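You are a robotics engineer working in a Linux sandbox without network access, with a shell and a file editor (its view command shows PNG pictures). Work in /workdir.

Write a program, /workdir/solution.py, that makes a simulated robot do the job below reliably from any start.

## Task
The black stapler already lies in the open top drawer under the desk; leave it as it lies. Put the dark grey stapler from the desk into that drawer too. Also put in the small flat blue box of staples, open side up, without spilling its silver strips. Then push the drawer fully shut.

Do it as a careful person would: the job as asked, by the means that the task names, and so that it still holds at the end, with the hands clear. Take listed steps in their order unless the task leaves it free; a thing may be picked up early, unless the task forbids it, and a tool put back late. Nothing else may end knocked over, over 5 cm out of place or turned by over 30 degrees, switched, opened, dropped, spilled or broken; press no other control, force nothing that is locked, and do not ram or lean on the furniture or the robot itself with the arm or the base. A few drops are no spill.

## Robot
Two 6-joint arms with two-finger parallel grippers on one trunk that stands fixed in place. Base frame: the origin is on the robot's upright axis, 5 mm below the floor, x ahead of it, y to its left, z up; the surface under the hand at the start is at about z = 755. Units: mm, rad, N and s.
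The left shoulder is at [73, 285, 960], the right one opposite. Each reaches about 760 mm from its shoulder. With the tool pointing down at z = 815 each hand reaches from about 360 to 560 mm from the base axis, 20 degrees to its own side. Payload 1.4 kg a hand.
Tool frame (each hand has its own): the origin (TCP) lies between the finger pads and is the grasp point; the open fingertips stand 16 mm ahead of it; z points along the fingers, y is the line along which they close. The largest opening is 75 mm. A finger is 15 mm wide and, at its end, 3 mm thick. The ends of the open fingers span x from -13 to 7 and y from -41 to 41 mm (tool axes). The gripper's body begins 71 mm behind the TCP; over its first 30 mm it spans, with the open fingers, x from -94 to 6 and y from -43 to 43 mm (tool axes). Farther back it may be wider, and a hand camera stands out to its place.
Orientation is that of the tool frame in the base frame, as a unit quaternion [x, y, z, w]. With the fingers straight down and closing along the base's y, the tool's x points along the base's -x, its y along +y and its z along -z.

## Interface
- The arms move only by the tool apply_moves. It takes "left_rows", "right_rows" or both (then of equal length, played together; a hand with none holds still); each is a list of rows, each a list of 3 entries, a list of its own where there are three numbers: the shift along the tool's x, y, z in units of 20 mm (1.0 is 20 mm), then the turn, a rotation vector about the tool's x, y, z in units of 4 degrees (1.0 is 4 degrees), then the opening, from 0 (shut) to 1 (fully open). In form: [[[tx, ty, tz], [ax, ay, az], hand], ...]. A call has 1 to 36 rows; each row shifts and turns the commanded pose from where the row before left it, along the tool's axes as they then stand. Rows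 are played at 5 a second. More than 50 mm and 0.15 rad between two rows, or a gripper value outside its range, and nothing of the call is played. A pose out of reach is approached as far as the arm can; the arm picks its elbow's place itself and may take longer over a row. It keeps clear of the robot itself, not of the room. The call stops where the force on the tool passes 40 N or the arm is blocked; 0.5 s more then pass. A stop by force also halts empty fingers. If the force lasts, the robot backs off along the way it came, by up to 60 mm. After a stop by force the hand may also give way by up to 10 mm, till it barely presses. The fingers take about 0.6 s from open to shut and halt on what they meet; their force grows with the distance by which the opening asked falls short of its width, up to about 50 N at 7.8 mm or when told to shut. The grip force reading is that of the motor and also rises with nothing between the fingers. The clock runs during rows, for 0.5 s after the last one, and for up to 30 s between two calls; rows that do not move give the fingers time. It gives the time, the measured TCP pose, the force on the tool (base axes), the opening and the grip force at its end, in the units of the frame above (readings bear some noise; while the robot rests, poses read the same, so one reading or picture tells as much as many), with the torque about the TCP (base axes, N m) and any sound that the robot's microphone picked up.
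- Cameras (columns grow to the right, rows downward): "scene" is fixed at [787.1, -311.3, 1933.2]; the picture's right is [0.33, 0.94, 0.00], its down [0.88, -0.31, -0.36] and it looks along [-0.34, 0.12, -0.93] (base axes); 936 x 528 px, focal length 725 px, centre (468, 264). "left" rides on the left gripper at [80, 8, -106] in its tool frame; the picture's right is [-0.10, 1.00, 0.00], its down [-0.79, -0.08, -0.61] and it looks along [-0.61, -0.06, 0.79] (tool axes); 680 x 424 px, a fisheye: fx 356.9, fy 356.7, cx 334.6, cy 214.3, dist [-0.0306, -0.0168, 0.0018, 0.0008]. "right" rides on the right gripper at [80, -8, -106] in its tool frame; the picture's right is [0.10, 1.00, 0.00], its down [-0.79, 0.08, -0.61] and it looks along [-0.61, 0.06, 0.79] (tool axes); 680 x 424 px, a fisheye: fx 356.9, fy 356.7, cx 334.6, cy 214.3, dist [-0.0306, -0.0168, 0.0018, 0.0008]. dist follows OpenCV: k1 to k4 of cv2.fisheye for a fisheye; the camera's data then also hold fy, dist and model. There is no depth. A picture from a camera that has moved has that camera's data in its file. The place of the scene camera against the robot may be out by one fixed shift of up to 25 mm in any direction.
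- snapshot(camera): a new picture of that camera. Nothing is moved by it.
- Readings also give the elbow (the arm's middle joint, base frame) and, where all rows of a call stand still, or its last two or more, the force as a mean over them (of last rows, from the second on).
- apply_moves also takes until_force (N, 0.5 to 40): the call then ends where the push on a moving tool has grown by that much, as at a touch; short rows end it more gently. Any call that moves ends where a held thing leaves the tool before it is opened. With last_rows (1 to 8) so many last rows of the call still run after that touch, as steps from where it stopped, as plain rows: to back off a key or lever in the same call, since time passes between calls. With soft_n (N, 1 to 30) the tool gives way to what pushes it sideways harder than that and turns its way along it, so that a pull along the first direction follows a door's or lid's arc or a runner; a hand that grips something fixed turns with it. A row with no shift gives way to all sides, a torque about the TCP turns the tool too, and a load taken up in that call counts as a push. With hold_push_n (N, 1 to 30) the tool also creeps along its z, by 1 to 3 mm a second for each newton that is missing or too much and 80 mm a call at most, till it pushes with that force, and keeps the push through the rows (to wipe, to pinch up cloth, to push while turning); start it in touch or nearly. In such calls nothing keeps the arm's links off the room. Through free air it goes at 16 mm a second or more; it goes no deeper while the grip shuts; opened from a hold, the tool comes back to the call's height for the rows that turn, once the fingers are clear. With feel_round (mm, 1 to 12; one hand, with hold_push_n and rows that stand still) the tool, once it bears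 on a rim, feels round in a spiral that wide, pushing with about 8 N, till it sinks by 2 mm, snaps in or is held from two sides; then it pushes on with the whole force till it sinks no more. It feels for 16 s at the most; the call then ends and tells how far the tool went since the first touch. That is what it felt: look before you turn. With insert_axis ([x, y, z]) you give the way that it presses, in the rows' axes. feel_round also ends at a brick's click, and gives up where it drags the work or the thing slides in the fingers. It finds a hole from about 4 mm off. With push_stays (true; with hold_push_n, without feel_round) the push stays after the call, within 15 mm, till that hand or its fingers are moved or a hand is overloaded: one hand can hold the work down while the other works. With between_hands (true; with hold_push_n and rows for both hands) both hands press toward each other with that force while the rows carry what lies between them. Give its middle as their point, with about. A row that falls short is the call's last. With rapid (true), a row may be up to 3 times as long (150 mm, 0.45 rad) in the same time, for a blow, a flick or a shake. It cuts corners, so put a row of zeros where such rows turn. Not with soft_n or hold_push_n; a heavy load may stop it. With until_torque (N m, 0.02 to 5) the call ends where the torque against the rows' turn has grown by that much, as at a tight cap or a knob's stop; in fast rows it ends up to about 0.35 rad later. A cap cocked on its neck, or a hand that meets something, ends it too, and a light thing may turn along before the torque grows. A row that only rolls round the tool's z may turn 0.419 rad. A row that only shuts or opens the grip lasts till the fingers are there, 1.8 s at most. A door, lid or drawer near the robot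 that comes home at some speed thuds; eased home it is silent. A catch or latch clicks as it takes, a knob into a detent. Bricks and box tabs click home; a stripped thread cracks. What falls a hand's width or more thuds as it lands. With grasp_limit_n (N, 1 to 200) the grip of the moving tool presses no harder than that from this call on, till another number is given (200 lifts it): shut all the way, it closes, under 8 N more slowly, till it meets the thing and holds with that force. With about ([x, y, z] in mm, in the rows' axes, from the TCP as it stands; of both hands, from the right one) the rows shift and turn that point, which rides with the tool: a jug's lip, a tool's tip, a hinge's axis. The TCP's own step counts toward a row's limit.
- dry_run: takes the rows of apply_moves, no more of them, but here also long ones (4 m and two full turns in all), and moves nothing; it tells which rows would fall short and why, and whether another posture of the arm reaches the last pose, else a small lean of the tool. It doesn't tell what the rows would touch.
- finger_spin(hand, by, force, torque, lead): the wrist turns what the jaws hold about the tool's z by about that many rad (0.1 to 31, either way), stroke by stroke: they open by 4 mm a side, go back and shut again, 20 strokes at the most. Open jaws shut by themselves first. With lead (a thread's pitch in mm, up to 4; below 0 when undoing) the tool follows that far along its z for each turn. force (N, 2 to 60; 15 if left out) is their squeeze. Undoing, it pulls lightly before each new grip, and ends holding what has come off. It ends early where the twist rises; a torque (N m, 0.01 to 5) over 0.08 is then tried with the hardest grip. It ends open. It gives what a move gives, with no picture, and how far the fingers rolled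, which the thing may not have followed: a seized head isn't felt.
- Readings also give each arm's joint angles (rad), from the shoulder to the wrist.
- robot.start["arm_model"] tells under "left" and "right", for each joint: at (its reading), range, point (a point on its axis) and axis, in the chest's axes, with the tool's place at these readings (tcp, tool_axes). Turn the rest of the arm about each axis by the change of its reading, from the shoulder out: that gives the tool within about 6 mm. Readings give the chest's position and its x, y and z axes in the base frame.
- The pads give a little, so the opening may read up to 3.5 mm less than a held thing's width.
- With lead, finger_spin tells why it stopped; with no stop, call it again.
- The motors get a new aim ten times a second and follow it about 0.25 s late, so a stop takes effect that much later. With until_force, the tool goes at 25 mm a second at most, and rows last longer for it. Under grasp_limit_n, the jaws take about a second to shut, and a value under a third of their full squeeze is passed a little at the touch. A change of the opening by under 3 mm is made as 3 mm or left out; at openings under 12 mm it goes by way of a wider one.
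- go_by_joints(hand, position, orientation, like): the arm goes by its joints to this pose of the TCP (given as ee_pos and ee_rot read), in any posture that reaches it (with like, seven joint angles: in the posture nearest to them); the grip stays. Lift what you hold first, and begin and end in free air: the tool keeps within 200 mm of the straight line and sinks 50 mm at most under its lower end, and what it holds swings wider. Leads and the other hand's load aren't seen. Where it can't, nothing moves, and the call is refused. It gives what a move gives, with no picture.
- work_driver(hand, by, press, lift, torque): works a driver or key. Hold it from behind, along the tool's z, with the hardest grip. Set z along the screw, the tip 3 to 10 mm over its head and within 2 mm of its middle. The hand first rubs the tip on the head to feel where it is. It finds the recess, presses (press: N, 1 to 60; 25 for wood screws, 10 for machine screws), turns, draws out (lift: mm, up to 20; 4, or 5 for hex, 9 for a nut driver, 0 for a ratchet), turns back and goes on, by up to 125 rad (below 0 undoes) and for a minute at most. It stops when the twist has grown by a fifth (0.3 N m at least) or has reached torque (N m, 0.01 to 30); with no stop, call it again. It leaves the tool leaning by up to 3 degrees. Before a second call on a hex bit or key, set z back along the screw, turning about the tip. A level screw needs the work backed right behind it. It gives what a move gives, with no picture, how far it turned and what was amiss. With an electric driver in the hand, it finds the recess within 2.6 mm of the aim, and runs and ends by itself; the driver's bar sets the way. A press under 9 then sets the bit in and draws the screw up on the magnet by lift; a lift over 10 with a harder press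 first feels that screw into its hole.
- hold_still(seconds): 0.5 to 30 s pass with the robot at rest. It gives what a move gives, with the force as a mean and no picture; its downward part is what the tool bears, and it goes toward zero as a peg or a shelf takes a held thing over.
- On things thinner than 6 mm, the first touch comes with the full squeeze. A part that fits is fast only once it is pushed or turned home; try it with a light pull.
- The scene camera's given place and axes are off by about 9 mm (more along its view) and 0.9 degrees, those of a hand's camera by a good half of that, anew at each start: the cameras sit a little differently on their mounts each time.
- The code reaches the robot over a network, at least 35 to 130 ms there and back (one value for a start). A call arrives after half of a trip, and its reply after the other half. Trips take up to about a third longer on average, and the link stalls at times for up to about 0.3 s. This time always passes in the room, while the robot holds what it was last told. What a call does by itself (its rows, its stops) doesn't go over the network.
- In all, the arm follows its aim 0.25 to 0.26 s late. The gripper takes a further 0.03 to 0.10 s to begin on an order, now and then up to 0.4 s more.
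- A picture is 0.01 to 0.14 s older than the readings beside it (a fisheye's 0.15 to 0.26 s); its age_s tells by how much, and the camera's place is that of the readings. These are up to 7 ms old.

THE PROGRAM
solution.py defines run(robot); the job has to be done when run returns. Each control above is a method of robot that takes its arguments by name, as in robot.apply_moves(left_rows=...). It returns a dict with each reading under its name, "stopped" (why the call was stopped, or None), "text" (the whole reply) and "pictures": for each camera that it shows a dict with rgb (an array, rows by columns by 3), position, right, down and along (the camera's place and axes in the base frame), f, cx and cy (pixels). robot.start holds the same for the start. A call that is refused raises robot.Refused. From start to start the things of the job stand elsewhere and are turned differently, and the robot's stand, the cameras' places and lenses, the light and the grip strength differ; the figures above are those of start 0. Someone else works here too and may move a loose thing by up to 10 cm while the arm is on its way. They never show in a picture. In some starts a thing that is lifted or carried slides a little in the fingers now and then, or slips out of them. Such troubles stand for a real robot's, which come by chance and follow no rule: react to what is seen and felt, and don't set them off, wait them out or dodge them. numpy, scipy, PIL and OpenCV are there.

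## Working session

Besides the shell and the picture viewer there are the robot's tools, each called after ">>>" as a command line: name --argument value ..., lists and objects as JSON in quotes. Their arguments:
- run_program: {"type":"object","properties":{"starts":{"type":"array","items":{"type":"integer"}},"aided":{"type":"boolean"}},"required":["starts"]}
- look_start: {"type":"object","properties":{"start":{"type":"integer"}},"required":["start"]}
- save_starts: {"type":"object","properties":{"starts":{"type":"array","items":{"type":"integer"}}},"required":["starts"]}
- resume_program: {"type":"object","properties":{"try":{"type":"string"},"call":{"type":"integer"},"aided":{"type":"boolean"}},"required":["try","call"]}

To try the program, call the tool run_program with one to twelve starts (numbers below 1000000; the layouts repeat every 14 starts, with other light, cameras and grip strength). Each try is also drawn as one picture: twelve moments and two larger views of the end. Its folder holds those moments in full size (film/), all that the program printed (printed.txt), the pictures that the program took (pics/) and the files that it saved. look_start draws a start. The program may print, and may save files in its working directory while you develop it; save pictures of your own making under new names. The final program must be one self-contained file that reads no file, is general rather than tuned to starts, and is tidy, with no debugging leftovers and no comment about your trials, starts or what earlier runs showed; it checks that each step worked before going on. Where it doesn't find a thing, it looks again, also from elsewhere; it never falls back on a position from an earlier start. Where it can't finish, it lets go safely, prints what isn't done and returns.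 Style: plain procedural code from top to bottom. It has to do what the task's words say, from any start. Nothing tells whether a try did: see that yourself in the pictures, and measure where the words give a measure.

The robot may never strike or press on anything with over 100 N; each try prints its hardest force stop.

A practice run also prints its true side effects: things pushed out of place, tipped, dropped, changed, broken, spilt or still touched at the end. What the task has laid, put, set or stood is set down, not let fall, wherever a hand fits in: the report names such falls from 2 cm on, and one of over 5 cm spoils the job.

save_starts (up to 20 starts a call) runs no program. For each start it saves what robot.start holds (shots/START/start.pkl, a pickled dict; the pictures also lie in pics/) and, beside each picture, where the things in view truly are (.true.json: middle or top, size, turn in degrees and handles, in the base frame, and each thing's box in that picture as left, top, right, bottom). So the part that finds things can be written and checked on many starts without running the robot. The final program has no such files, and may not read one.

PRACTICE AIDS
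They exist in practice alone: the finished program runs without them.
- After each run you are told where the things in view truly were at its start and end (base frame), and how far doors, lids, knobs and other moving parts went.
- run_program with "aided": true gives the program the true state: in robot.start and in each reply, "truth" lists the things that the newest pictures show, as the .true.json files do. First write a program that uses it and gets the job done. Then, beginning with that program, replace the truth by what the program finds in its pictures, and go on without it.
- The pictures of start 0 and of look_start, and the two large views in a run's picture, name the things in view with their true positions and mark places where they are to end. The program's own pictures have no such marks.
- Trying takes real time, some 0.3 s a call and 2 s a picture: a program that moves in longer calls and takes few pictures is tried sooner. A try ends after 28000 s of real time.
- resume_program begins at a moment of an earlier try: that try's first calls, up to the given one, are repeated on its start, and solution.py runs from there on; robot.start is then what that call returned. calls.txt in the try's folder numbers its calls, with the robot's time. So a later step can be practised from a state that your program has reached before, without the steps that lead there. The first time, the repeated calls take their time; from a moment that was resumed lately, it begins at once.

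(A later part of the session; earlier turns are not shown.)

```bash
cd /workdir/dev; wc -l p*.py; cat p6_move.py
```

```text
  141 p1_base.py
  103 p2_shapes.py
  404 p3_vision.py
   94 p4_find.py
  338 p5_plan.py
  199 p6_move.py
  315 p7_job.py
 1594 total


# ---------------------------------------------------------------- moving

# Friction makes each joint trail its aim by about this much, in the direction that it last moved.
BACKLASH = np.radians([0.15, 0.55, 0.35, 0.2, 0.15, 0.2])


def send_aims(job, hand, poses, **options):
    """Sends a hand's aim through these poses of the base frame. False if the robot stopped."""
    for at in range(0, len(poses), 36):
        part = poses[at:at + 36]
        steps = [to_vector(invert(last) @ pose) for last, pose in zip([job["aim"][hand]] + part, part)]
        rows = [[(step[:3] / 20).tolist(), (np.degrees(step[3:]) / 4).tolist(), job["opening"][hand]]
                for step in steps]
        try:
            job["reading"] = job["robot"].apply_moves(**{hand + "_rows": rows}, **options)
        except job["robot"].Refused as reason:
            print(f"A move was refused: {reason}")
            return False
        if job["reading"]["stopped"]:
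            job["aim"][hand], job["trail"][hand] = read_pose(job["reading"], hand), 0.0
            return False
        for step in np.diff(solve_joints(hand, np.array([job["aim"][hand]] + part))[0], axis=0):
            job["trail"][hand] = np.clip(job["trail"][hand] + step, -BACKLASH, BACKLASH)
        job["aim"][hand] = part[-1]
    return True


def set_fingers(job, hand, gap, rows=1, **options):
    job["opening"][hand] = gap / FULL_GAP
    send_aims(job, hand, [job["aim"][hand]] * rows, **options)


def finger_gap(job, hand):
    return job["reading"][hand + "_finger_gap"]


def travel(job, hand, stance):
    """Takes a hand through free air to a stance. False if it did not get there."""
    pace = 20 if job["held"] else 32
    way = plan_way(job, hand, stance)
    scale = STANCE_SCALE * [1, 1, 1, 2, 2, 2]
    count = int(length(np.diff(way, axis=0) * scale).sum() / pace) + 4
    speeds = np.minimum(np.minimum(np.arange(1, count + 1), np.arange(count, 0, -1)), 4)
    poses = [job["aim"][hand]]
    for point in stances_along(way, speeds.cumsum() / speeds.sum(), scale):
        poses += between(poses[-1], pose_to_read(job, hand, stance_pose(point)), 45, 0.14)
    arrived = send_aims(job, hand, poses[1:]) and length(error_to(job, hand, stance)[:3]) < 30
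    DEBUG(locals())
    return arrived


def error_to(job, hand, stance):
    """How far a stance lies ahead of, beside and above the tool, and by what angles it differs."""
    error = stance - stance_now(job, hand)
    return np.r_[error[:3] @ turn("z", stance[3])[:3, :3], wrap(error[3:])]


def steer(job, hand, stance, step=10, **options):
    """Straight to a stance, allowing for the lag with which the soft arm follows its aim just now."""
    poses = job["aim"][hand], read_pose(job["reading"], hand), pose_to_read(job, hand, stance_pose(stance))
    aim, now, goal = solve_joints(hand, np.array(poses))[0]
    trail = np.clip(job["trail"][hand] + 2 * (goal - now), -BACKLASH, BACKLASH)
    aim = arm_frames(hand, aim + goal - now + trail - job["trail"][hand])[-1]
    moved = send_aims(job, hand, between(job["aim"][hand], aim, step, 0.06), **options)
    DEBUG(locals())
    return moved


def draw_back(job, hand, stance):
    """Straight to a stance in free air, from where the tool may be pressing on something."""
    send_aims(job, hand, between(job["aim"][hand], pose_to_read(job, hand, stance_pose(stance)), 12, 0.06))


def settle(job, hand, stance, sideways):
    """Steers till the tool is at a stance, within a given distance along the fingers' closing line."""
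    for _ in range(6):
        near = above(stance, -np.clip(error_to(job, hand, stance)[2], 0, 3))
        if (abs(error_to(job, hand, near)) < [5, sideways, 4, 0.025, 0.04, 0.03]).all():
            return True
        if not steer(job, hand, near):
            break
    DEBUG(locals())
    return False


def nudge(job, hand, move, step=10, **options):
    """Shifts the aim by a vector of the desk frame."""
    aim = shift(*(desk_pose(job["state"])[:3, :3] @ move[:3])) @ job["aim"][hand]
    return send_aims(job, hand, between(job["aim"][hand], aim, step, 0.06), **options)


def touch_down(job, hand, stance, free):
    """Lowers the tool toward a stance, below the free height in short steps, till it rests, and
    takes the pressure off again. Gives how far above the stance it came to rest."""
    for height in (free + 23, free):
        if stance_now(job, hand)[2] > stance[2] + height + 7:
            steer(job, hand, above(stance, height), step=7)
    height, pressed = stance_now(job, hand)[2] - stance[2], 0.0
    unloaded = job["reading"][hand + "_force"][2]
    for _ in range(int(height / 4) + 8):
        if not nudge(job, hand, -5 * UP, step=3):
            break
        last, height = height, stance_now(job, hand)[2] - stance[2]
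        pressed = pressed + 5 - (last - height) if last - height < 3.2 else 0.0
        expected = height < 4 or job["reading"][hand + "_force"][2] > unloaded + 6
        if pressed > (3.5 if expected else 11):
            break
    nudge(job, hand, (pressed + 3) * UP)
    DEBUG(locals())
    return height


def park(job, hand):
    """Takes a hand up and out to its own side."""
    side = SIDE[hand]
    in_base = stance_pose(np.array([290, 440 * side, 960, 0.5 * side, 0.1, 0]))
    rest = invert(desk_pose(job["state"])) @ in_base
    if length(tool_pose(job, hand)[:3, 3] - rest[:3, 3]) > 50:
        travel(job, hand, stance_of(rest))


# ---------------------------------------------------------------- looking

LOOKOUTS = [(-170, -300, DESK_TOP), (-20, 0, 0), (-200, -420, DESK_TOP), (-50, -70, 0),
            (-40, -320, DESK_TOP), (-50, 80, 0), (-260, -260, DESK_TOP), (70, -280, DESK_TOP)]


def look(job, camera, things=()):
    """Takes a picture, calibrates on it and gives it with the fitted things."""
    shot = take_shot(job, camera)
    shot["quality"], fitted = match(job, shot, things)
    DEBUG(locals())
    return shot, fitted


def go_and_look(job, point, distance=300):
    """Brings the hand camera that gets there best to where it sees a point, and takes a picture."""
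    yaw, tilt, farther = grid(np.radians(np.arange(-180, 180, 15)), np.radians((0, 10, 20, 30)),
                              (0, 60, 120, 180))
    poses = shift(*point) @ turn("z", yaw) @ turn("y", np.pi - tilt)
    poses = poses @ shift(0.37 * (distance + farther) - 80, 0, 106 - 0.93 * (distance + farther))
    stances, choices = stance_of(poses), []
    for hand in HANDS:
        swing = abs(joints_at(job, hand, stances)[0] - read_joints(job["reading"], hand)).sum(1)
        costs = (stance_risks(job, hand, stances, FULL_GAP, obstacles(job) + surfaces(job))
                 + farther / 15 + 10 * tilt + 3 * swing)
        choices.append((costs.min(), hand, costs.argmin()))
    cost, hand, best = min(choices)
    if cost < 100:
        park(job, OTHER[hand])
        job["opening"][hand] = 1.0
        travel(job, hand, stances[best])
    return look(job, hand)[0]


def pictures_of(job, areas):
    """Ever new pictures of the areas: first with the arms as they stand, then from elsewhere."""
    for camera in ("scene",) + HANDS:
        yield look(job, camera)[0]
    for hand in HANDS:
        park(job, hand)
    yield look(job, "scene")[0]
    for point in LOOKOUTS:
        if area_of(shift(*point)) in areas:
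            yield go_and_look(job, point)
    yield look(job, "scene")[0]


def note(job, name, pose):
    """Notes where a thing lies, or that this is not known."""
    for form in FORMS[name]:
        job["things"].pop(form, None)
    if pose is not None:
        job["things"][name] = shift(*pose[:2, 3], area_of(pose)["z"]) @ turn("z", yaw_of(pose))


def look_for(job, shot, name, areas):
    """Looks for a thing in one picture and notes what is seen of it. Gives its fit, or None."""
    fit = search(job, shot, name, areas)
    if fit:
        note(job, fit["name"], fit["pose"])
    DEBUG(locals())
    return fit


def locate(job, name, areas):
    """Looks for a thing till it is found. False if no picture shows it."""
    return any(look_for(job, shot, name, areas) for shot in pictures_of(job, areas))


def strips_are_in_box(job):
    """Looks at the box till a picture shows it full of its strips. False if none does."""
    for shot in pictures_of(job, [area_of(job["things"]["box"])]):
        fit = look_for(job, shot, "box", [])
        if fit and silver_share(shot, fit["pose"]) > 0.38:
            return True
    return False
```

```bash
cd /workdir/dev; cat p7_job.py
```

```text
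# ---------------------------------------------------------------- taking and setting down

# The box is of card, and a stapler that lies on its side is gripped on its lever.
GRIP_FORCE = {**dict.fromkeys(SHAPES, 9), "stapler": 40}
CLEAR = SIZE["stapler"][2] + 70


def is_between_fingers(job, hand, name):
    least = 35 if name in FORMS["stapler"] else SIZE[name][1] - 7
    return least < finger_gap(job, hand) < SIZE[name][1] + 4


def has_moved(pose, before):
    """Whether a thing, whose ends may have been taken for each other, lies elsewhere."""
    return (pose is None or length(pose[:2, 3] - before[:2, 3]) > 12
            or abs(pose[:3, 0] @ before[:3, 1]) > 0.12)


def see_close(job, hand, name):
    """Gives a picture of a thing under the hand, and its pose as measured from the tool or None."""
    expected = job["things"][name]
    shot, _ = look(job, hand, [lying_thing(name, expected)])
    fit = look_for(job, shot, name, [area_of(expected)])
    if fit is None:
        note(job, name, None)
        return shot, None
    return shot, camera_pose(job, shot) @ shot["view"] @ fit["pose"]


def approach(job, name, move):
    """Brings the open fingers close over a thing, looking at it on the way down. Gives the stance
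    for the grip, or None if the things do not lie as they did when the move was planned."""
    hand, planned = move["hand"], dict(job["things"])
    grasp = move["lean"] @ move["grasp"]
    stance = stance_of(planned[name] @ grasp)
    park(job, OTHER[hand])
    job["opening"][hand] = OPEN_GAP[name] / FULL_GAP
    if not travel(job, hand, above(stance, SIZE[name][2] + 55)):
        return None
    for height in (30, 12, 8):
        shot, pose = see_close(job, hand, name)
        if height == 30 and name != "box" and lies_on_desk(job, name) and lies_on_desk(job, "box"):
            look_for(job, shot, "box", [ON_DESK])
        if any(has_moved(job["things"].get(other), before) for other, before in planned.items()):
            draw_back(job, hand, above(stance, CLEAR))
            return None
        pose = max(both_ways(pose), key=lambda way: way[:3, 0] @ planned[name][:3, 0])
        stance = stance_of(pose @ grasp)
        settle(job, hand, above(stance, SIZE[name][2] + height), (OPEN_GAP[name] - SIZE[name][1]) / 6)
    return stance


def take(job, name, move):
    """Grips a thing with the fingertips down at the desk, and lifts it. False if it isn't held."""
    hand, stance = move["hand"], approach(job, name, move)
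    if stance is None:
        return False
    if touch_down(job, hand, stance, 7) < 8:
        if overhangs(name, stance):
            steer(job, hand, above(stance_now(job, hand), 5))
        set_fingers(job, hand, 0, rows=3, grasp_limit_n=GRIP_FORCE[name])
        job["held"] = {"name": name, "hand": hand, "frame": "tool", "pose": invert(move["grasp"]),
                       "doubt": HELD_DOUBT}
    DEBUG(locals())
    note(job, name, None)
    if not job["held"]:
        draw_back(job, hand, above(stance, CLEAR))
    elif still_held(job):
        from_chest = np.r_[invert(desk_pose(job["state"]))[:3, 0], 0, 0, 0]
        nudge(job, hand, above(stance, 35) - stance + 5 * from_chest + 12 * UP, step=8)
    return still_held(job)


def let_go(job):
    """Opens the fingers and draws the hand up and clear."""
    name, hand = job["held"]["name"], job["held"]["hand"]
    stance, job["held"] = stance_now(job, hand), None
    set_fingers(job, hand, OPEN_GAP[name], rows=2)
    steer(job, hand, above(stance, 20), step=6)
    steer(job, hand, above(stance, 95), step=15)


def still_held(job):
    """Whether the thing is between the fingers. If not, the hand draws back."""
    held = job["held"]
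    if held and not is_between_fingers(job, held["hand"], held["name"]):
        print(f"The {held['name']} is not between the fingers; looking for it.")
        let_go(job)
    return job["held"] is not None


def see_hold(job, grasp):
    """Looks how the held thing sits in the fingers. Gives how much lower it hangs than it was
    gripped, or None if the picture does not tell."""
    held = job["held"]
    name, shot = held["name"], take_shot(job, held["hand"])
    fit = match(job, shot, [held])[1][0]
    if fit["found"] < 0.75:
        slides = np.arange(0, SIZE[name][2] - 5, SIZE[name][2] / 3)
        fit = best_fit(job, shot, [{**held, "pose": invert(grasp) @ shift(z=-slide)} for slide in slides])
    DEBUG(locals())
    if fit is None:
        return None
    held["pose"] = fit["pose"]
    return max(0.0, -apply(grasp @ fit["pose"], CORNERS[name])[:, 2].min())


def bring_down(job, goal, grasp):
    """Carries the held thing to a pose and lowers it. True if it rests there, still held."""
    name, hand = job["held"]["name"], job["held"]["hand"]
    stance, tallest = stance_of(goal @ grasp), SIZE["stapler"][2]
    heights = (WALL_TOP + 40, tallest + 12) if area_of(goal) is IN_DRAWER else (45,)
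    sag = max(0.0, -apply(grasp @ job["held"]["pose"], CORNERS[name])[:, 2].min())
    arrived = travel(job, hand, stance + (heights[0] + sag) * UP)
    for height in heights:
        if arrived:
            settle(job, hand, stance + (height + (sag or 0)) * UP, 8)
        if not still_held(job) or not arrived:
            return False
        sag = see_hold(job, grasp)
    # Unless the hold and both other things have been seen, the hand feels its way from higher up.
    all_seen = sag is not None and len(job["things"]) == 2
    height = touch_down(job, hand, stance + (sag or 0) * UP, 9 if all_seen else tallest)
    if not still_held(job):
        return False
    if height > 15 + (SIZE[name][2] if sag is None else (see_hold(job, grasp) or sag) - sag):
        x, y, _ = SIZE[name] / 2
        job["felt"].append(obstacle((-x, x), (-y, y), (0, height), goal))
        draw_back(job, hand, stance + (heights[0] + height) * UP)
        return False
    return True


def move_thing(job, name, move):
    """Makes a planned move. A thing that slides as it is lifted, or can't be set down at the
    goal, goes back to where it lay. True if the hand has set it down."""
    origin = job["things"][name]
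    if not take(job, name, move):
        return False
    firm = (see_hold(job, move["grasp"]) or 0) < 0.45 * SIZE[name][2]
    for goal in (move["goal"] if firm else origin, origin, origin):
        if still_held(job) and bring_down(job, goal, move["grasp"]):
            let_go(job)
            note(job, name, goal)
            see_close(job, move["hand"], name)
            return True
    if still_held(job):
        touch_down(job, move["hand"], stance_now(job, move["hand"]) - 300 * UP, 300)
        let_go(job)
    return False


def stow(job, thing):
    """Lays a thing into the drawer, taking it up again wherever it may fall. Gives what is amiss,
    or None once it has been set down and seen there."""
    laid = False
    for _ in range(12):
        if job["things"].keys().isdisjoint(FORMS[thing]):
            job["lost"] = True
            if not locate(job, thing, [ON_DESK, IN_DRAWER]):
                return f"the {thing} was not found"
        name, = job["things"].keys() & FORMS[thing]
        if laid and not lies_on_desk(job, name):
            return None
        move = plan_move(job, name)
        if move is None:
            break
        laid = move_thing(job, name, move)
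    return f"the {thing} could not be taken and laid into the drawer"


# ---------------------------------------------------------------- shutting the drawer

PUSH_HEIGHT = HANDLE_BOTTOM - 18
PUSH_START = HANDLE_FRONT + 10
FIRM_PUSH = 32.0
INWARD = np.array([0, -1.0, 0, 0, 0, 0])


def plan_push(job):
    """The hand, its stance at the open drawer's handle, and how far it can push the drawer in."""
    x, yaw, tilt = grid(np.arange(-55, 50, 20), np.radians(np.arange(-150, -25, 10)),
                        np.radians(np.arange(20, 56, 5)))
    stances = np.c_[x, 0 * x + PUSH_START, 0 * x + PUSH_HEIGHT, yaw, tilt, 0 * x]
    costs = abs(x) / 30 + 4 * (yaw + np.pi / 2)**2 + 30 * (tilt - 0.7)**2
    now, choices = job["state"][SLID], []
    for hand in HANDS:
        worst = np.zeros(len(x))
        for slid in np.r_[np.arange(now - 40, DRAWER_TRAVEL - 50, 20), DRAWER_TRAVEL]:
            boxes = fixed_obstacles(job) + drawer_obstacles(max(slid, now))
            worst = np.maximum(worst, stance_risks(job, hand, stances + slid * INWARD, 0, boxes))
            if slid == DRAWER_TRAVEL:
                worst += risk(joints_at(job, hand, stances + (slid + 50) * INWARD)[1] + 10)
            if worst.min() < 25 and (slid > now + 30 or slid == DRAWER_TRAVEL):
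                choices.append((-slid, (worst + costs).min(), hand, (worst + costs).argmin()))
    if not choices:
        return None
    slid, _, hand, best = min(choices)
    DEBUG(locals())
    return hand, stances[best], -slid


def expect_slid(job, slid, doubt):
    job["state"][SLID] = slid
    job["doubt"][SLID] = job["doubt"][:, SLID] = 0
    job["doubt"][SLID, SLID] = doubt**2


def push_force(job, hand):
    return desk_pose(job["state"])[:3, 1] @ job["reading"][hand + "_force"]


def press_home(job, hand):
    """Eases the drawer on till a step after its catch has clicked, or till it stands a firm push."""
    for _ in range(32):
        DEBUG(locals())
        clicked = "click" in str(job["reading"].get("heard"))
        if push_force(job, hand) > FIRM_PUSH or not nudge(job, hand, 5 * INWARD, step=3) or clicked:
            return


def push_drawer(job, hand, stance, goal):
    """Pushes the drawer in at its handle with the shut fingers, backs off and looks how far it went."""
    start = job["state"][SLID]
    park(job, OTHER[hand])
    job["opening"][hand] = 0.0
    if not travel(job, hand, stance + (start - 45) * INWARD):
        return
    look(job, hand)
    for slid in np.r_[np.arange(start - 15, goal - 35, 60), min(goal, DRAWER_TRAVEL - 24)]:
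        if not steer(job, hand, stance + slid * INWARD, step=12) or push_force(job, hand) > FIRM_PUSH:
            break
        DEBUG(locals())
    else:
        if goal == DRAWER_TRAVEL:
            press_home(job, hand)
    reached = stance[1] - stance_now(job, hand)[1]
    draw_back(job, hand, stance + (reached - 50) * INWARD)
    expect_slid(job, np.clip(reached, start, DRAWER_TRAVEL), 8)
    look(job, hand)
    look(job, "scene")


def shut_drawer(job):
    """Pushes the drawer in, if need be with one hand after the other. True once it is seen shut."""
    job["things"], job["felt"] = {}, []
    for _ in range(4):
        push = plan_push(job)
        if push is None:
            return False
        push_drawer(job, *push)
        if job["state"][SLID] > DRAWER_TRAVEL - 6:
            return True
    return False


# ---------------------------------------------------------------- the job

def find_furniture(job):
    """Finds the desk in the scene camera's picture, if need be with the hands moved out of the way."""
    shot = make_shot("scene", job["reading"]["pictures"]["scene"], job["reading"])
    for _ in range(2):
        if find_desk(job, shot):
            return True
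        for hand in HANDS:
            aside = shift(0, 80 * SIDE[hand], 30) @ job["aim"][hand]
            send_aims(job, hand, between(job["aim"][hand], aside, 20, 0.1))
        shot = take_shot(job, "scene")
    return find_desk(job, shot)


def do_job(job):
    """Gives a list of what is not done."""
    if not find_furniture(job):
        return ["the desk with its open drawer was not found, so nothing is put away"]
    for hand in HANDS:
        look(job, hand)
    for name, area in (("box", ON_DESK), ("black stapler", IN_DRAWER), ("stapler", ON_DESK)):
        locate(job, name, [area])
    undone = [amiss for amiss in (stow(job, "stapler"), stow(job, "box")) if amiss]
    if "box" in job["things"] and not strips_are_in_box(job):
        undone.append("not all strips of staples show in the box")
    if any(lies_on_desk(job, name) for name in job["things"]):
        undone.append("the drawer is left open")
    elif not shut_drawer(job):
        undone.append("the drawer is not fully shut")
    return undone


def run(robot):
    start = robot.start
    job = {
        "robot": robot,
        "reading": start,
        "first joints": {hand: read_joints(start, hand) for hand in HANDS},
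        "state": np.zeros(STATE_SIZE),  # the calibration
        "doubt": np.diag(FIRST_DOUBT**2),  # its covariance
        "aim": {hand: read_pose(start, hand) for hand in HANDS},  # the commanded poses
        "trail": dict.fromkeys(HANDS, 0.0),  # how far the joints trail them by friction
        "opening": dict.fromkeys(HANDS, 1.0),
        "things": {},  # the pose of each thing that is known to lie somewhere
        "held": None,  # the thing in a hand, with its pose in the tool's frame
        "lost": False,  # whether a thing has gone missing, so that it may have tipped over
        "felt": [],  # obstacles that were met in setting a thing down
    }
    undone = do_job(job)
    if job["state"].any():
        for hand in HANDS:
            park(job, hand)
    if undone:
        print(f"Not done: {'; '.join(undone)}.")
    else:
        print("Done: both things are in the drawer and it is shut.")
```

```bash
cd /workdir/dev; cat p5_plan.py
```

```text
# ---------------------------------------------------------------- room for the arm

# A stance is a tool pose as six numbers: x, y and z in the desk frame, the yaw of the way that the
# hand faces, the tilt of the fingers from straight down toward that way, and a lean to the side.
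UP = np.array([0, 0, 1.0, 0, 0, 0])
STANCE_SCALE = np.array([1, 1, 1, 150, 150, 150])
AMPLE = 45.0


def stance_pose(stance):
    x, y, z, yaw, tilt, lean = np.moveaxis(stance, -1, 0)
    return shift(x, y, z) @ turn("z", yaw) @ turn("x", lean) @ turn("y", np.pi - tilt)


def yaw_of(pose):
    return np.arctan2(-pose[..., 0, 1], pose[..., 1, 1])


def stance_of(pose):
    tilt, lean = np.arctan2(-pose[..., 2, 0], -pose[..., 2, 2]), np.arcsin(np.clip(pose[..., 2, 1], -1, 1))
    return np.concatenate([pose[..., :3, 3], np.stack([yaw_of(pose), tilt, lean], -1)], -1)


def above(stance, height):
    """The stance drawn back upward, in the plane between its fingers."""
    return stance + height * np.r_[(turn("z", stance[3]) @ turn("x", stance[5]))[:3, 2], 0, 0, 0]


def stance_now(job, hand):
    return stance_of(tool_pose(job, hand))


def obstacle(x, y, z, pose=np.eye(4)):
    """A box, as the way from the desk frame to its middle and its half sizes."""
    low, high = np.array([x, y, z], float).T
    return invert(pose @ shift(*(low + high) / 2)), (high - low) / 2


def thing_obstacle(name, pose):
    grow = 10 if name == "black stapler" else 0
    x, y, z = SIZE[name] / [2, 2, 1] + grow
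    return obstacle((-x, x), (-y, y), (0, z), pose)


def drawer_obstacles(slid):
    """The drawer's sides, its front and its key, when it has slid in by so much."""
    pose = shift(y=-slid)
    return [obstacle((-158, -DRAWER_HALF), (-200, 180), (-20, WALL_TOP), pose),
            obstacle((DRAWER_HALF, 160), (-200, 180), (-20, WALL_TOP), pose),
            obstacle((-200, 204), (DRAWER_FRONT, 195), (-26, FRONT_TOP), pose),
            obstacle((-170, -136), (135, 245), (90, 126), pose)]


def handle_obstacle(slid):
    return obstacle((-86, 78), (195, HANDLE_FRONT), (HANDLE_BOTTOM, HANDLE_TOP), shift(y=-slid))


def fixed_obstacles(job):
    """The cabinet, the wall, the back of the desk, the chair and the robot's chest."""
    return [obstacle((-200, 205), (-700, CABINET_FRONT), (-500, CABINET_TOP)),
            obstacle((250, 600), (-900, 900), (-500, 1500)),
            obstacle((-900, 250), (-1200, -640), (0, 900)),
            obstacle((-900, 250), (300, 900), (-500, 0)),
            obstacle((-900, 250), (660, 1200), (0, 480)),
            obstacle(CHEST[:, 0], CHEST[:, 1], (0, CHEST[1, 2]), invert(desk_pose(job["state"])))]


def surfaces(job):
    """The desk top and the drawer's floor, which fingertips and things may touch."""
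    return [obstacle((-900, 250), (-900, DESK_EDGE), (210, DESK_TOP)),
            obstacle((-158, 160), (-200, 180), (-200, 0), shift(y=-job["state"][SLID]))]


def obstacles(job, but=None):
    """All that nothing may touch, but for one of the things."""
    slid = job["state"][SLID]
    things = [thing_obstacle(name, pose) for name, pose in job["things"].items() if name != but]
    return fixed_obstacles(job) + drawer_obstacles(slid) + [handle_obstacle(slid)] + things + job["felt"]


def clearance(balls, boxes):
    """Each ball's distance from the nearest box, up to an ample one."""
    flat = balls.reshape(-1, 4)
    free = np.full(len(flat), AMPLE)
    for to_box, half in boxes:
        outside = abs(apply(to_box, flat[:, :3])) - half
        farthest = np.maximum(np.maximum(outside[:, 0], outside[:, 1]), outside[:, 2])
        near = np.flatnonzero(farthest - flat[:, 3] < free)
        distance = length(np.maximum(outside[near], 0)) + np.minimum(farthest[near], 0)
        free[near] = np.minimum(free[near], distance - flat[near, 3])
    return free.reshape(balls.shape[:-1])


def thing_balls(name):
    x, y, z = SIZE[name]
    return np.transpose(grid(np.linspace(-x / 2, x / 2, int(x / 30) + 2),
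                             np.linspace(-y / 2, y / 2, int(y / 50) + 2), (2, z - 2), (1,)))


def joints_at(job, hand, stances):
    """The arm's joint angles at these stances, and its reach to spare."""
    tools = invert(arm_to_desk(job, hand)) @ stance_pose(stances)
    return solve_joints(hand, tools, job["state"][ARM_PART[hand]["joints"]])


def covered_arm(job, hand, joints):
    to_desk = arm_to_desk(job, hand)
    return arm_balls([to_desk @ frame for frame in arm_frames(hand, joints)])


def risk(free):
    """What a clearance costs in a plan: 100 at a touch and next to nothing at 25 mm."""
    return 100 * np.exp(-np.maximum(free, -50) / 5)


def stance_risks(job, hand, stances, gap, boxes):
    """The risk of standing at each stance, from the arm's limits and from what is around it."""
    joints, spare = joints_at(job, hand, stances)
    risks, good = np.full(len(stances), np.inf), spare > 2
    arm = clearance(covered_arm(job, hand, joints[good]), boxes + surfaces(job))
    fingers = clearance(moved_balls(stance_pose(stances[good]), finger_balls(gap)), boxes)
    risks[good] = risk(1.5 * spare[good]) + risk(arm.min(-1)) + risk(fingers.min(-1))
    return risks


def fall_harm(job, poses):
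    """What it would cost if the held thing fell from each pose: little from low over the bare desk,
    more over the drawer, and most over another thing, the cabinet's front or the floor."""
    x, y, z = np.moveaxis(poses[..., :3, 3], -1, 0)
    lowered = shift(z=DESK_TOP - z) @ poses
    others = [thing_obstacle(name, pose) for name, pose in job["things"].items()]
    beside = clearance(moved_balls(lowered, thing_balls(job["held"]["name"])), others).min(-1)
    off_desk = np.clip((y - DESK_EDGE + 30) / 30, 0, 1)
    off_middle = np.maximum(abs(x) - 60, 0) / 10 + np.clip((CABINET_FRONT + 50 - y) / 30, 0, 1)
    return np.clip(5 - beside / 3, 0, 5) + off_desk * (0.5 + off_middle) + np.maximum(z - DESK_TOP, 0) / 100


def room_to_hang(job, poses):
    """The held thing's clearance at each pose, should it have slid down to the fingertips."""
    name = job["held"]["name"]
    return clearance(moved_balls(shift(z=-0.8 * SIZE[name][2]) @ poses, thing_balls(name)), obstacles(job))


def stances_along(way, shares, scale):
    """The stances at these shares of a way's length."""
    gone = np.r_[0, length(np.diff(way, axis=0) * scale).cumsum()]
    return np.transpose([np.interp(shares * gone[-1], gone, column) for column in way.T])


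def way_costs(job, hand, ways):
    """What each way costs by its length, its lack of clearance and the harm of a fall."""
    held, tools = job["held"], stance_pose(ways)
    own = finger_balls(job["reading"][hand + "_finger_gap"] if held else FULL_GAP * job["opening"][hand])
    if held:
        own = np.r_[own, moved_balls(held["pose"], thing_balls(held["name"]))]
    joints, spare = joints_at(job, hand, ways)
    balls = np.concatenate([covered_arm(job, hand, joints), moved_balls(tools, own)], -2)
    free = np.concatenate([clearance(balls, obstacles(job) + surfaces(job)), 3 * spare[..., None]], -1)
    if held:
        free = np.concatenate([free, room_to_hang(job, tools @ held["pose"]) + 17], -1)
    steps = length(np.diff(ways, axis=1, prepend=ways[:, :1]) * STANCE_SCALE)
    gone = steps.cumsum(1)[..., None]
    wanted = np.minimum(free[:, :1] + gone / 4, free[:, -1:] + (gone[:, -1:] - gone) / 4)
    lack = np.maximum(np.minimum(wanted, 32) - free, 0).max(-1)
    harm = fall_harm(job, tools @ held["pose"]) if held else 0
    DEBUG(locals())
    return (steps * (1 + lack / 4 + harm)).sum(1) + 30 * lack.max(1)


def bend_way(job, hand, corners, spread):
    """Smooths a rough way and bends it by a random search. Gives its cost and its stances."""
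    shares = (1 - np.cos(np.linspace(0, np.pi, 33))) / 2
    waves = np.sin(np.pi * np.outer(shares, (1, 2, 3)))
    line = stances_along(np.array(corners), shares, STANCE_SCALE)
    line[1:-1] = (line[:-2] + line[1:-1] + line[2:]) / 3
    random = np.random.default_rng(0)
    best = mean = np.zeros((3, 6))
    spread = np.outer([1, 0.6, 0.3], spread)
    for _ in range(10):
        bends = np.r_[[best, mean], mean + spread * random.standard_normal((70, 3, 6))]
        costs = way_costs(job, hand, line + waves @ bends)
        good = bends[np.argsort(costs)[:9]]
        best, mean, spread = good[0], good.mean(0), (spread + 2 * good.std(0)) / 3
        if costs.min() < 1.02 * length((line[-1] - line[0]) * STANCE_SCALE) + 1:
            break
    return costs.min(), line + waves @ best


def plan_way(job, hand, end):
    """A way of stances from where the tool is. A thing may go along the desk's edge to the drawer."""
    ends = np.array([stance_now(job, hand), end])
    out = ends[:, :2] - apply(arm_to_desk(job, hand), ARM_BASE[None] * [1, SIDE[hand], 1])[:, :2]
    heading = np.arctan2(out[:, 1], out[:, 0])
    ends[:, 3] = heading + wrap(ends[:, 3] - heading)
    choices = [bend_way(job, hand, ends, [60, 60, 70, 0.3, 0 if job["held"] else 0.15, 0])]
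    if job["held"] and ends[0, 2] > DESK_TOP > ends[1, 2]:
        (x, _, z, _, tilt, _), yaw = ends[0], np.pi * np.round(ends[:, 3].mean() / np.pi)
        middle = np.clip(x, -55, 55)
        places = (x, DESK_EDGE - 35), (middle, DESK_EDGE - 35), (middle, CABINET_FRONT + 60)
        corners = [ends[0], *[(*place, z + 5, yaw, tilt, 0) for place in places], ends[1]]
        choices.append(bend_way(job, hand, corners, [20, 20, 25, 0.2, 0, 0]))
    way = min(choices, key=lambda choice: choice[0])[1]
    DEBUG(locals())
    return way


# ---------------------------------------------------------------- where and how to put a thing

DRAWER_ROOM = {"x": (-DRAWER_HALF, DRAWER_HALF), "y": (CABINET_FRONT, DRAWER_FRONT), "z": 0.0, "step": 11}
DESK_ROOM = {"x": (-420, 200), "y": (-450, DESK_EDGE + 8), "z": DESK_TOP, "step": 18}
OPEN_GAP = {name: min(size[1] + 24, FULL_GAP) for name, size in SIZE.items()}
RELAY_COST = 25.0


def grasps_of(name):
    """The ways to hold a thing across its width, as the hand, its pose on the thing and a cost."""
    offsets = (0, -15, 15) if name == "box" else (0, -24, 24)
    return [{"hand": hand, "pose": stance_pose(np.array([offset, 0, FINGERTIP, 0, np.radians(tilt), 0])),
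             "cost": abs(offset) / 4 + (tilt / (12 if tilt > 0 else 6))**2}
            for hand, offset, tilt in itertools.product(HANDS, offsets, range(-12, 31, 6))]


def free_places(job, name, room):
    """Poses at which the thing fits into a room, and the risk of each."""
    x, y, yaw = grid(np.arange(*room["x"], room["step"]), np.arange(*room["y"], room["step"]),
                     np.radians(np.arange(0, 180, 15)))
    poses = shift(x, y, room["z"]) @ turn("z", yaw)
    balls = moved_balls(poses, thing_balls(name))
    low, high = np.transpose([room["x"], room["y"]])
    free = np.minimum(np.minimum(balls[..., :2] - low, high - balls[..., :2]).min(-1),
                      clearance(balls, obstacles(job, name))).min(-1)
    return poses[free > 8], risk(free[free > 8])


def both_ways(poses):
    return np.array([poses, poses @ turn("z", np.pi)])


def overhangs(name, stances):
    """Whether an open finger stands beyond the desk's edge, on which it may catch as it shuts."""
    outer = stances[..., 1] + OPEN_GAP[name] / 2 * abs(np.cos(stances[..., 3]))
    return (stances[..., 2] > DESK_TOP) & (outer > DESK_EDGE - 8)


def holding_risks(job, name, grasps, poses):
    """The risk of each grasp (last axis) on the thing at each of a stack of poses."""
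    boxes, flat = obstacles(job, name), poses.reshape(-1, 4, 4)
    risks = []
    for grasp in grasps:
        hand, stances = grasp["hand"], stance_of(flat @ grasp["pose"])
        _, spare_above = joints_at(job, hand, stances + 110 * UP)
        risks.append(stance_risks(job, hand, stances, OPEN_GAP[name], boxes)
                     + risk(2 * spare_above + 5) + 20 * overhangs(name, stances))
    return np.transpose(risks).reshape(poses.shape[:-2] + (len(grasps),))


def ways_to_take(job, name, grasps):
    """For each grasp the least risk of taking the thing where it lies, the end to take it from and
    how to lean the hand for it. A stapler that is taken with a lean rolls into line as it is gripped."""
    flips, leans = grid((0, np.pi), np.radians((0, -8, 8, -15, 15) if name != "box" else (0,)))
    flips, leaned = turn("z", flips), shift(z=25 + 28 * abs(leans)) @ turn("x", leans) @ shift(z=-25)
    risks = holding_risks(job, name, grasps, job["things"][name] @ leaned @ flips)
    risks += 150 * abs(leans)[:, None]
    return risks.min(0), flips[risks.argmin(0)], leaned[risks.argmin(0)]


def routes_into_drawer(job, name, relay):
    """The best route to each part of the drawer. With relay, a route may lead over a spot on the
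    desk where the thing is taken anew, by either hand. A route names its first move."""
    grasps = grasps_of(name)
    costs = np.array([grasp["cost"] for grasp in grasps])
    at_start, flips, leans = ways_to_take(job, name, grasps)
    taking = having = at_start + costs
    if relay:
        spots, spot_risks = free_places(job, name, DESK_ROOM)
        at_spot = holding_risks(job, name, grasps, both_ways(spots))
        bringing = taking + at_spot.min(0) + spot_risks[:, None]
        retaking = bringing.min(1, keepdims=True) + at_spot.min(0) + costs + RELAY_COST
        having = np.minimum(taking, retaking.min(0))
    places, place_risks = free_places(job, name, DRAWER_ROOM)
    useful = np.flatnonzero(having < having.min() + 60)
    if len(useful) == 0 or len(places) == 0:
        return []
    routes, ends = {}, both_ways(places)
    at_end = holding_risks(job, name, [grasps[k] for k in useful], ends)
    totals = having[useful] + at_end + place_risks[:, None]
    if not relay:
        totals += 2 * abs(wrap(yaw_of(ends)[..., None] - yaw_of(job["things"][name] @ flips[useful])))
    least = totals.min(2)
    for way, place in sorted(zip(*np.nonzero(least < 300)), key=lambda at: least[at]):
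        first = last = useful[totals[way, place].argmin()]
        goal = end = ends[way, place]
        part = (*(end[:2, 3] // 22), yaw_of(end) // 0.5)
        if part in routes:
            continue
        if having[last] < taking[last]:
            spot = retaking[:, last].argmin()
            first = bringing[spot].argmin()
            goal = both_ways(spots[spot])[at_spot[:, spot, first].argmin()]
        routes[part] = {"risk": least[way, place], "end": end, "last tool": end @ grasps[last]["pose"],
                        "hand": grasps[first]["hand"], "grasp": flips[first] @ grasps[first]["pose"],
                        "lean": leans[first], "goal": goal @ flips[first]}
    return list(routes.values())


def add_box_risks(name, routes, box_routes):
    """Adds to each route of the stapler the risk of the best route that it leaves for the box."""
    risks, ends, tools = (np.array([route[key] for route in box_routes])
                          for key in ("risk", "end", "last tool"))
    balls = np.concatenate([moved_balls(ends, thing_balls("box")),
                            moved_balls(tools, np.r_[finger_balls(FULL_GAP), HAND_BALLS])], 1)
    for route in routes:
        free = clearance(balls, [thing_obstacle(name, route["end"])]).min(1)
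        route["risk"] += (risks + risk(free - 6)).min()


def plan_move(job, name):
    """The next move of a thing. The stapler's place is chosen so that the box gets a good one too."""
    best = None
    for relay in (False, True):
        routes = routes_into_drawer(job, name, relay)
        box_to_come = name != "box" and lies_on_desk(job, "box")
        later = routes_into_drawer(job, "box", relay) if box_to_come else []
        if box_to_come and not later and not relay:
            continue
        if later:
            add_box_risks(name, routes, later)
        best = min(routes, key=lambda route: route["risk"], default=None)
        DEBUG(locals())
        if best and best["risk"] < RELAY_COST + 10:
            break
    return best


def lies_on_desk(job, name):
    return name in job["things"] and area_of(job["things"][name]) is ON_DESK
```

```bash
cd /workdir/dev; cat p1_base.py; cat build.py; cat calls.py; cat ed.py; ls; ls /workdir /workdir/tries 2>/dev/null | tail -30
```

```text
"""Put the grey stapler and the box of staples into the open top drawer, then shut the drawer.

Lengths are in mm, angles in rad, poses are 4 x 4 matrices. The desk frame has its origin in the
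middle of the open drawer's floor, y along the way the drawer opens and z up.

Every picture is matched against the outlines of the furniture, the things and the fingers. That
tells where they are, and it also calibrates the cameras and the arms against the desk.
"""
import itertools

import cv2
import numpy as np
from scipy.linalg import block_diag
from scipy.ndimage import map_coordinates
from scipy.spatial import ConvexHull
from scipy.spatial.transform import Rotation

HANDS = ("right", "left")
SIDE = {"left": 1, "right": -1}
OTHER = {"left": "right", "right": "left"}


# ---------------------------------------------------------------- poses

def shift(x=0.0, y=0.0, z=0.0):
    """A translation; arrays give a stack of poses."""
    xyz = np.stack(np.broadcast_arrays(x, y, z), -1)
    pose = np.tile(np.eye(4), xyz.shape[:-1] + (1, 1))
    pose[..., :3, 3] = xyz
    return pose


def turn(axis, angle):
    """A rotation about "x", "y" or "z"; an array of angles gives a stack of poses."""
    i, j = {"x": (1, 2), "y": (2, 0), "z": (0, 1)}[axis]
    pose = np.tile(np.eye(4), np.shape(angle) + (1, 1))
    pose[..., i, i] = pose[..., j, j] = np.cos(angle)
    pose[..., j, i] = np.sin(angle)
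    pose[..., i, j] = -np.sin(angle)
    return pose


def make_pose(position, rotation):
    pose = shift(*position)
    pose[:3, :3] = rotation.as_matrix()
    return pose


def from_vector(vector):
    return make_pose(vector[:3], Rotation.from_rotvec(vector[3:]))


def to_vector(pose):
    return np.r_[pose[:3, 3], Rotation.from_matrix(pose[:3, :3]).as_rotvec()]


def invert(pose):
    return np.linalg.inv(pose)


def apply(pose, points):
    """Points (n x 3) moved by a pose or by each pose of a stack."""
    return points @ np.swapaxes(pose[..., :3, :3], -1, -2) + pose[..., None, :3, 3]


def length(vectors):
    return np.linalg.norm(vectors, axis=-1)


def unit(vectors):
    return vectors / np.maximum(length(vectors), 1e-9)[..., None]


def wrap(angle):
    return (angle + np.pi) % (2 * np.pi) - np.pi


def grid(*axes):
    """All combinations of the given values, as one flat array for each axis."""
    return [values.ravel() for values in np.meshgrid(*axes, indexing="ij")]


def between(start, end, step, turn_step):
    """Poses along the straight way from start (left out) to end."""
    way = to_vector(invert(start) @ end)
    count = max(1, int(np.ceil(max(length(way[:3]) / step, length(way[3:]) / turn_step))))
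    return [start @ from_vector(way * k / count) for k in range(1, count + 1)]


# ---------------------------------------------------------------- the arms

ARM_BASE = np.array([60.0, 300.0, 960.0])
SHOULDER_OUT, UPPER_ARM, FOREARM, FOREARM_RISE, WRIST = 20.0, 264.0, 245.0, 60.0, 74.0
TOOL_LENGTH, TOOL_OFFSET = 166.3, 44.0
JOINT_LOW = np.array([-2.58, -1.53, 0.04, -1.535, 0.04, -2.059])
JOINT_HIGH = np.array([3.01, 2.059, 3.05, 1.535, 3.10, 2.059])
FULL_GAP, FINGERTIP = 75.0, 16.0


def arm_frames(hand, joints):
    """Poses of the shoulder, the elbow, the two wrist joints and the tool in the base frame."""
    q, side = np.moveaxis(joints, -1, 0), SIDE[hand]
    root = shift(*(ARM_BASE * [1, side, 1])) @ turn("z", -side * q[0])
    shoulder = root @ shift(SHOULDER_OUT) @ turn("y", q[1])
    elbow = shoulder @ shift(z=UPPER_ARM) @ turn("y", q[2] - np.pi / 2)
    wrist = elbow @ shift(FOREARM, 0, FOREARM_RISE) @ turn("y", q[3])
    flange = wrist @ shift(WRIST) @ turn("z", side * (q[4] - np.pi / 2)) @ turn("x", -side * q[5])
    tool = flange @ shift(TOOL_LENGTH, 0, -TOOL_OFFSET) @ turn("y", np.pi / 2)
    return shoulder, elbow, wrist, flange, tool


def solve_joints(hand, tool, errors=0.0):
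    """Joint angles for tool poses in the base frame, and the reach to spare (below 0: none).
    The errors of the joints' readings shift their ranges."""
    side = SIDE[hand]
    across, along = tool[..., :3, 0], tool[..., :3, 2]
    centre = tool[..., :3, 3] - TOOL_LENGTH * along - TOOL_OFFSET * across - ARM_BASE * [1, side, 1]
    heading = np.arctan2(centre[..., 1], centre[..., 0])
    local = turn("z", -heading) @ tool
    pitch = np.arctan2(-local[..., 2, 2], local[..., 0, 2])
    swing = np.arcsin(np.clip(local[..., 1, 2], -1, 1))
    rest = turn("z", -swing) @ turn("y", -pitch) @ local
    roll = np.arctan2(rest[..., 2, 1], rest[..., 1, 1])
    out = length(centre[..., :2]) - SHOULDER_OUT - WRIST * np.cos(pitch)
    up = centre[..., 2] + WRIST * np.sin(pitch)
    span, fore = np.hypot(out, up), np.hypot(FOREARM, FOREARM_RISE)
    bend = np.arccos(np.clip((span**2 - UPPER_ARM**2 - fore**2) / (2 * UPPER_ARM * fore), -1, 1))
    lift = np.arctan2(out, up) - np.arctan2(fore * np.sin(bend), UPPER_ARM + fore * np.cos(bend))
    elbow = bend + np.arctan2(FOREARM_RISE, FOREARM)
    joints = np.stack([-side * heading, lift, elbow, wrap(pitch - lift - elbow + np.pi / 2),
                       np.pi / 2 + side * swing, -side * roll], -1)
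    free = np.minimum(joints - errors - JOINT_LOW, JOINT_HIGH + errors - joints).min(-1)
    return joints, np.minimum(UPPER_ARM + fore - span, 150 * free)


def joint_loads(frames):
    """Rough gravity torques on the three pitch joints, to which their sag is proportional."""
    points = np.array([frame[:2, 3] for frame in frames])
    out = length(points - points[0])
    weights = np.array([0, 13, 8, 9, 5]) / 1000
    return np.array([weights[k + 1:] @ (out[k + 1:] - out[k]) for k in range(3)])
import json,glob,sys,textwrap,re
def fmt(name,pts):
    items=['(%s)'%', '.join('%g'%round(v,1) for v in p) for p in pts];ind=' '*(len(name)+3);lines=['']
    for it in items:
        if len(ind)+len(lines[-1])+len(it)>100:lines.append('')
        lines[-1]+=it+', '
    return '['+('\n'+ind).join(l.rstrip() for l in lines)[:-1]+']'
def source(debug=True):
    s=''.join(open(f).read() for f in sorted(glob.glob('/workdir/dev/p[0-9]_*.py')))
    for k,v in json.load(open('/workdir/dev/shapes.json')).items():s=s.replace('= '+k,'= '+fmt(k,v))
    if not debug: s=''.join(l for l in s.splitlines(True) if 'DEBUG' not in l)
    return s
if __name__=='__main__':
    open('/workdir/dev/S.py','w').write(source()+'\nLAST={}\ndef DEBUG(d): LAST.clear(); LAST.update(d)\n')
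    if 'dev' in sys.argv: open('/workdir/solution.py','w').write(source()+open('/workdir/dev/dbg.py').read()+open('/workdir/dev/logger.py').read()+(open('/workdir/dev/drop.py').read()+'_DROP=%r\n'%((sys.argv[2],float(sys.argv[3]),float(sys.argv[4])),) if len(sys.argv)>2 else ''))
    if 'final' in sys.argv: open('/workdir/solution.py','w').write(source(False))
from u import *
import sys,glob
L=pickle.load(open(glob.glob('../runs/'+sys.argv[1].replace('_','_start')+'/log.pkl')[0],'rb'))
for i in range(int(sys.argv[2]),min(len(L),int(sys.argv[3])+1)):
    n,k,o=L[i]
    if n!='apply_moves':continue
    h='left' if 'left_rows' in k else 'right';r=k[h+'_rows']
    print(i,h[0],len(r),(np.sum([x[0] for x in r],0)*20).round(),'t',o['clock'],o[h+'_ee_pos'],'F',o[h+'_force'],'gap',o[h+'_finger_gap'],o[h+'_gripper_force'],o.get('heard',''),(o['stopped'] or '')[:50])
def sub(f,*pairs):
    s=open(f).read()
    for a,b in zip(pairs[::2],pairs[1::2]):
        if isinstance(a,tuple):
            i=s.index(a[0]);j=s.index(a[1],i) if a[1] else len(s);s=s[:i]+b+s[j:]
        else:
            assert s.count(a)==1,(f,a,s.count(a));s=s.replace(a,b)
    open(f,'w').write(s)
S.py
build.py
calls.py
dbg.py
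drop.py
e1.py
e2.py
e3.py
ed.py
final_018.py
find.pkl
find.txt
geo.pkl
geo.py
good_015.py
good_016.py
grips.py
hand.pkl
k0.py
lag.py
learn.py
learn2.py
lint.py
logger.py
m0.png
m12.png
m16.png
m4.png
m8.png
mont.py
moved.py
p1_base.py
p2_shapes.py
p3_vision.py
p4_find.py
p5_plan.py
p6_move.py
p7_job.py
push.sh
refit.py
replay.py
search.pkl
shapes.json
shapes_new.json
show.py
side.py
sm.sh
spots.sh
t.py
t_balls.py
t_ch2.py
t_chan.py
t_find.py
t_fit.py
t_hand.py
t_lag.py
t_model.py
t_plan.py
t_route.py
t_search.py
t_side.py
t_silver.py
tr.sh
u.py
v.png
v2.png
/workdir:
dev
pics
runs
shots
solution.py
start0
```

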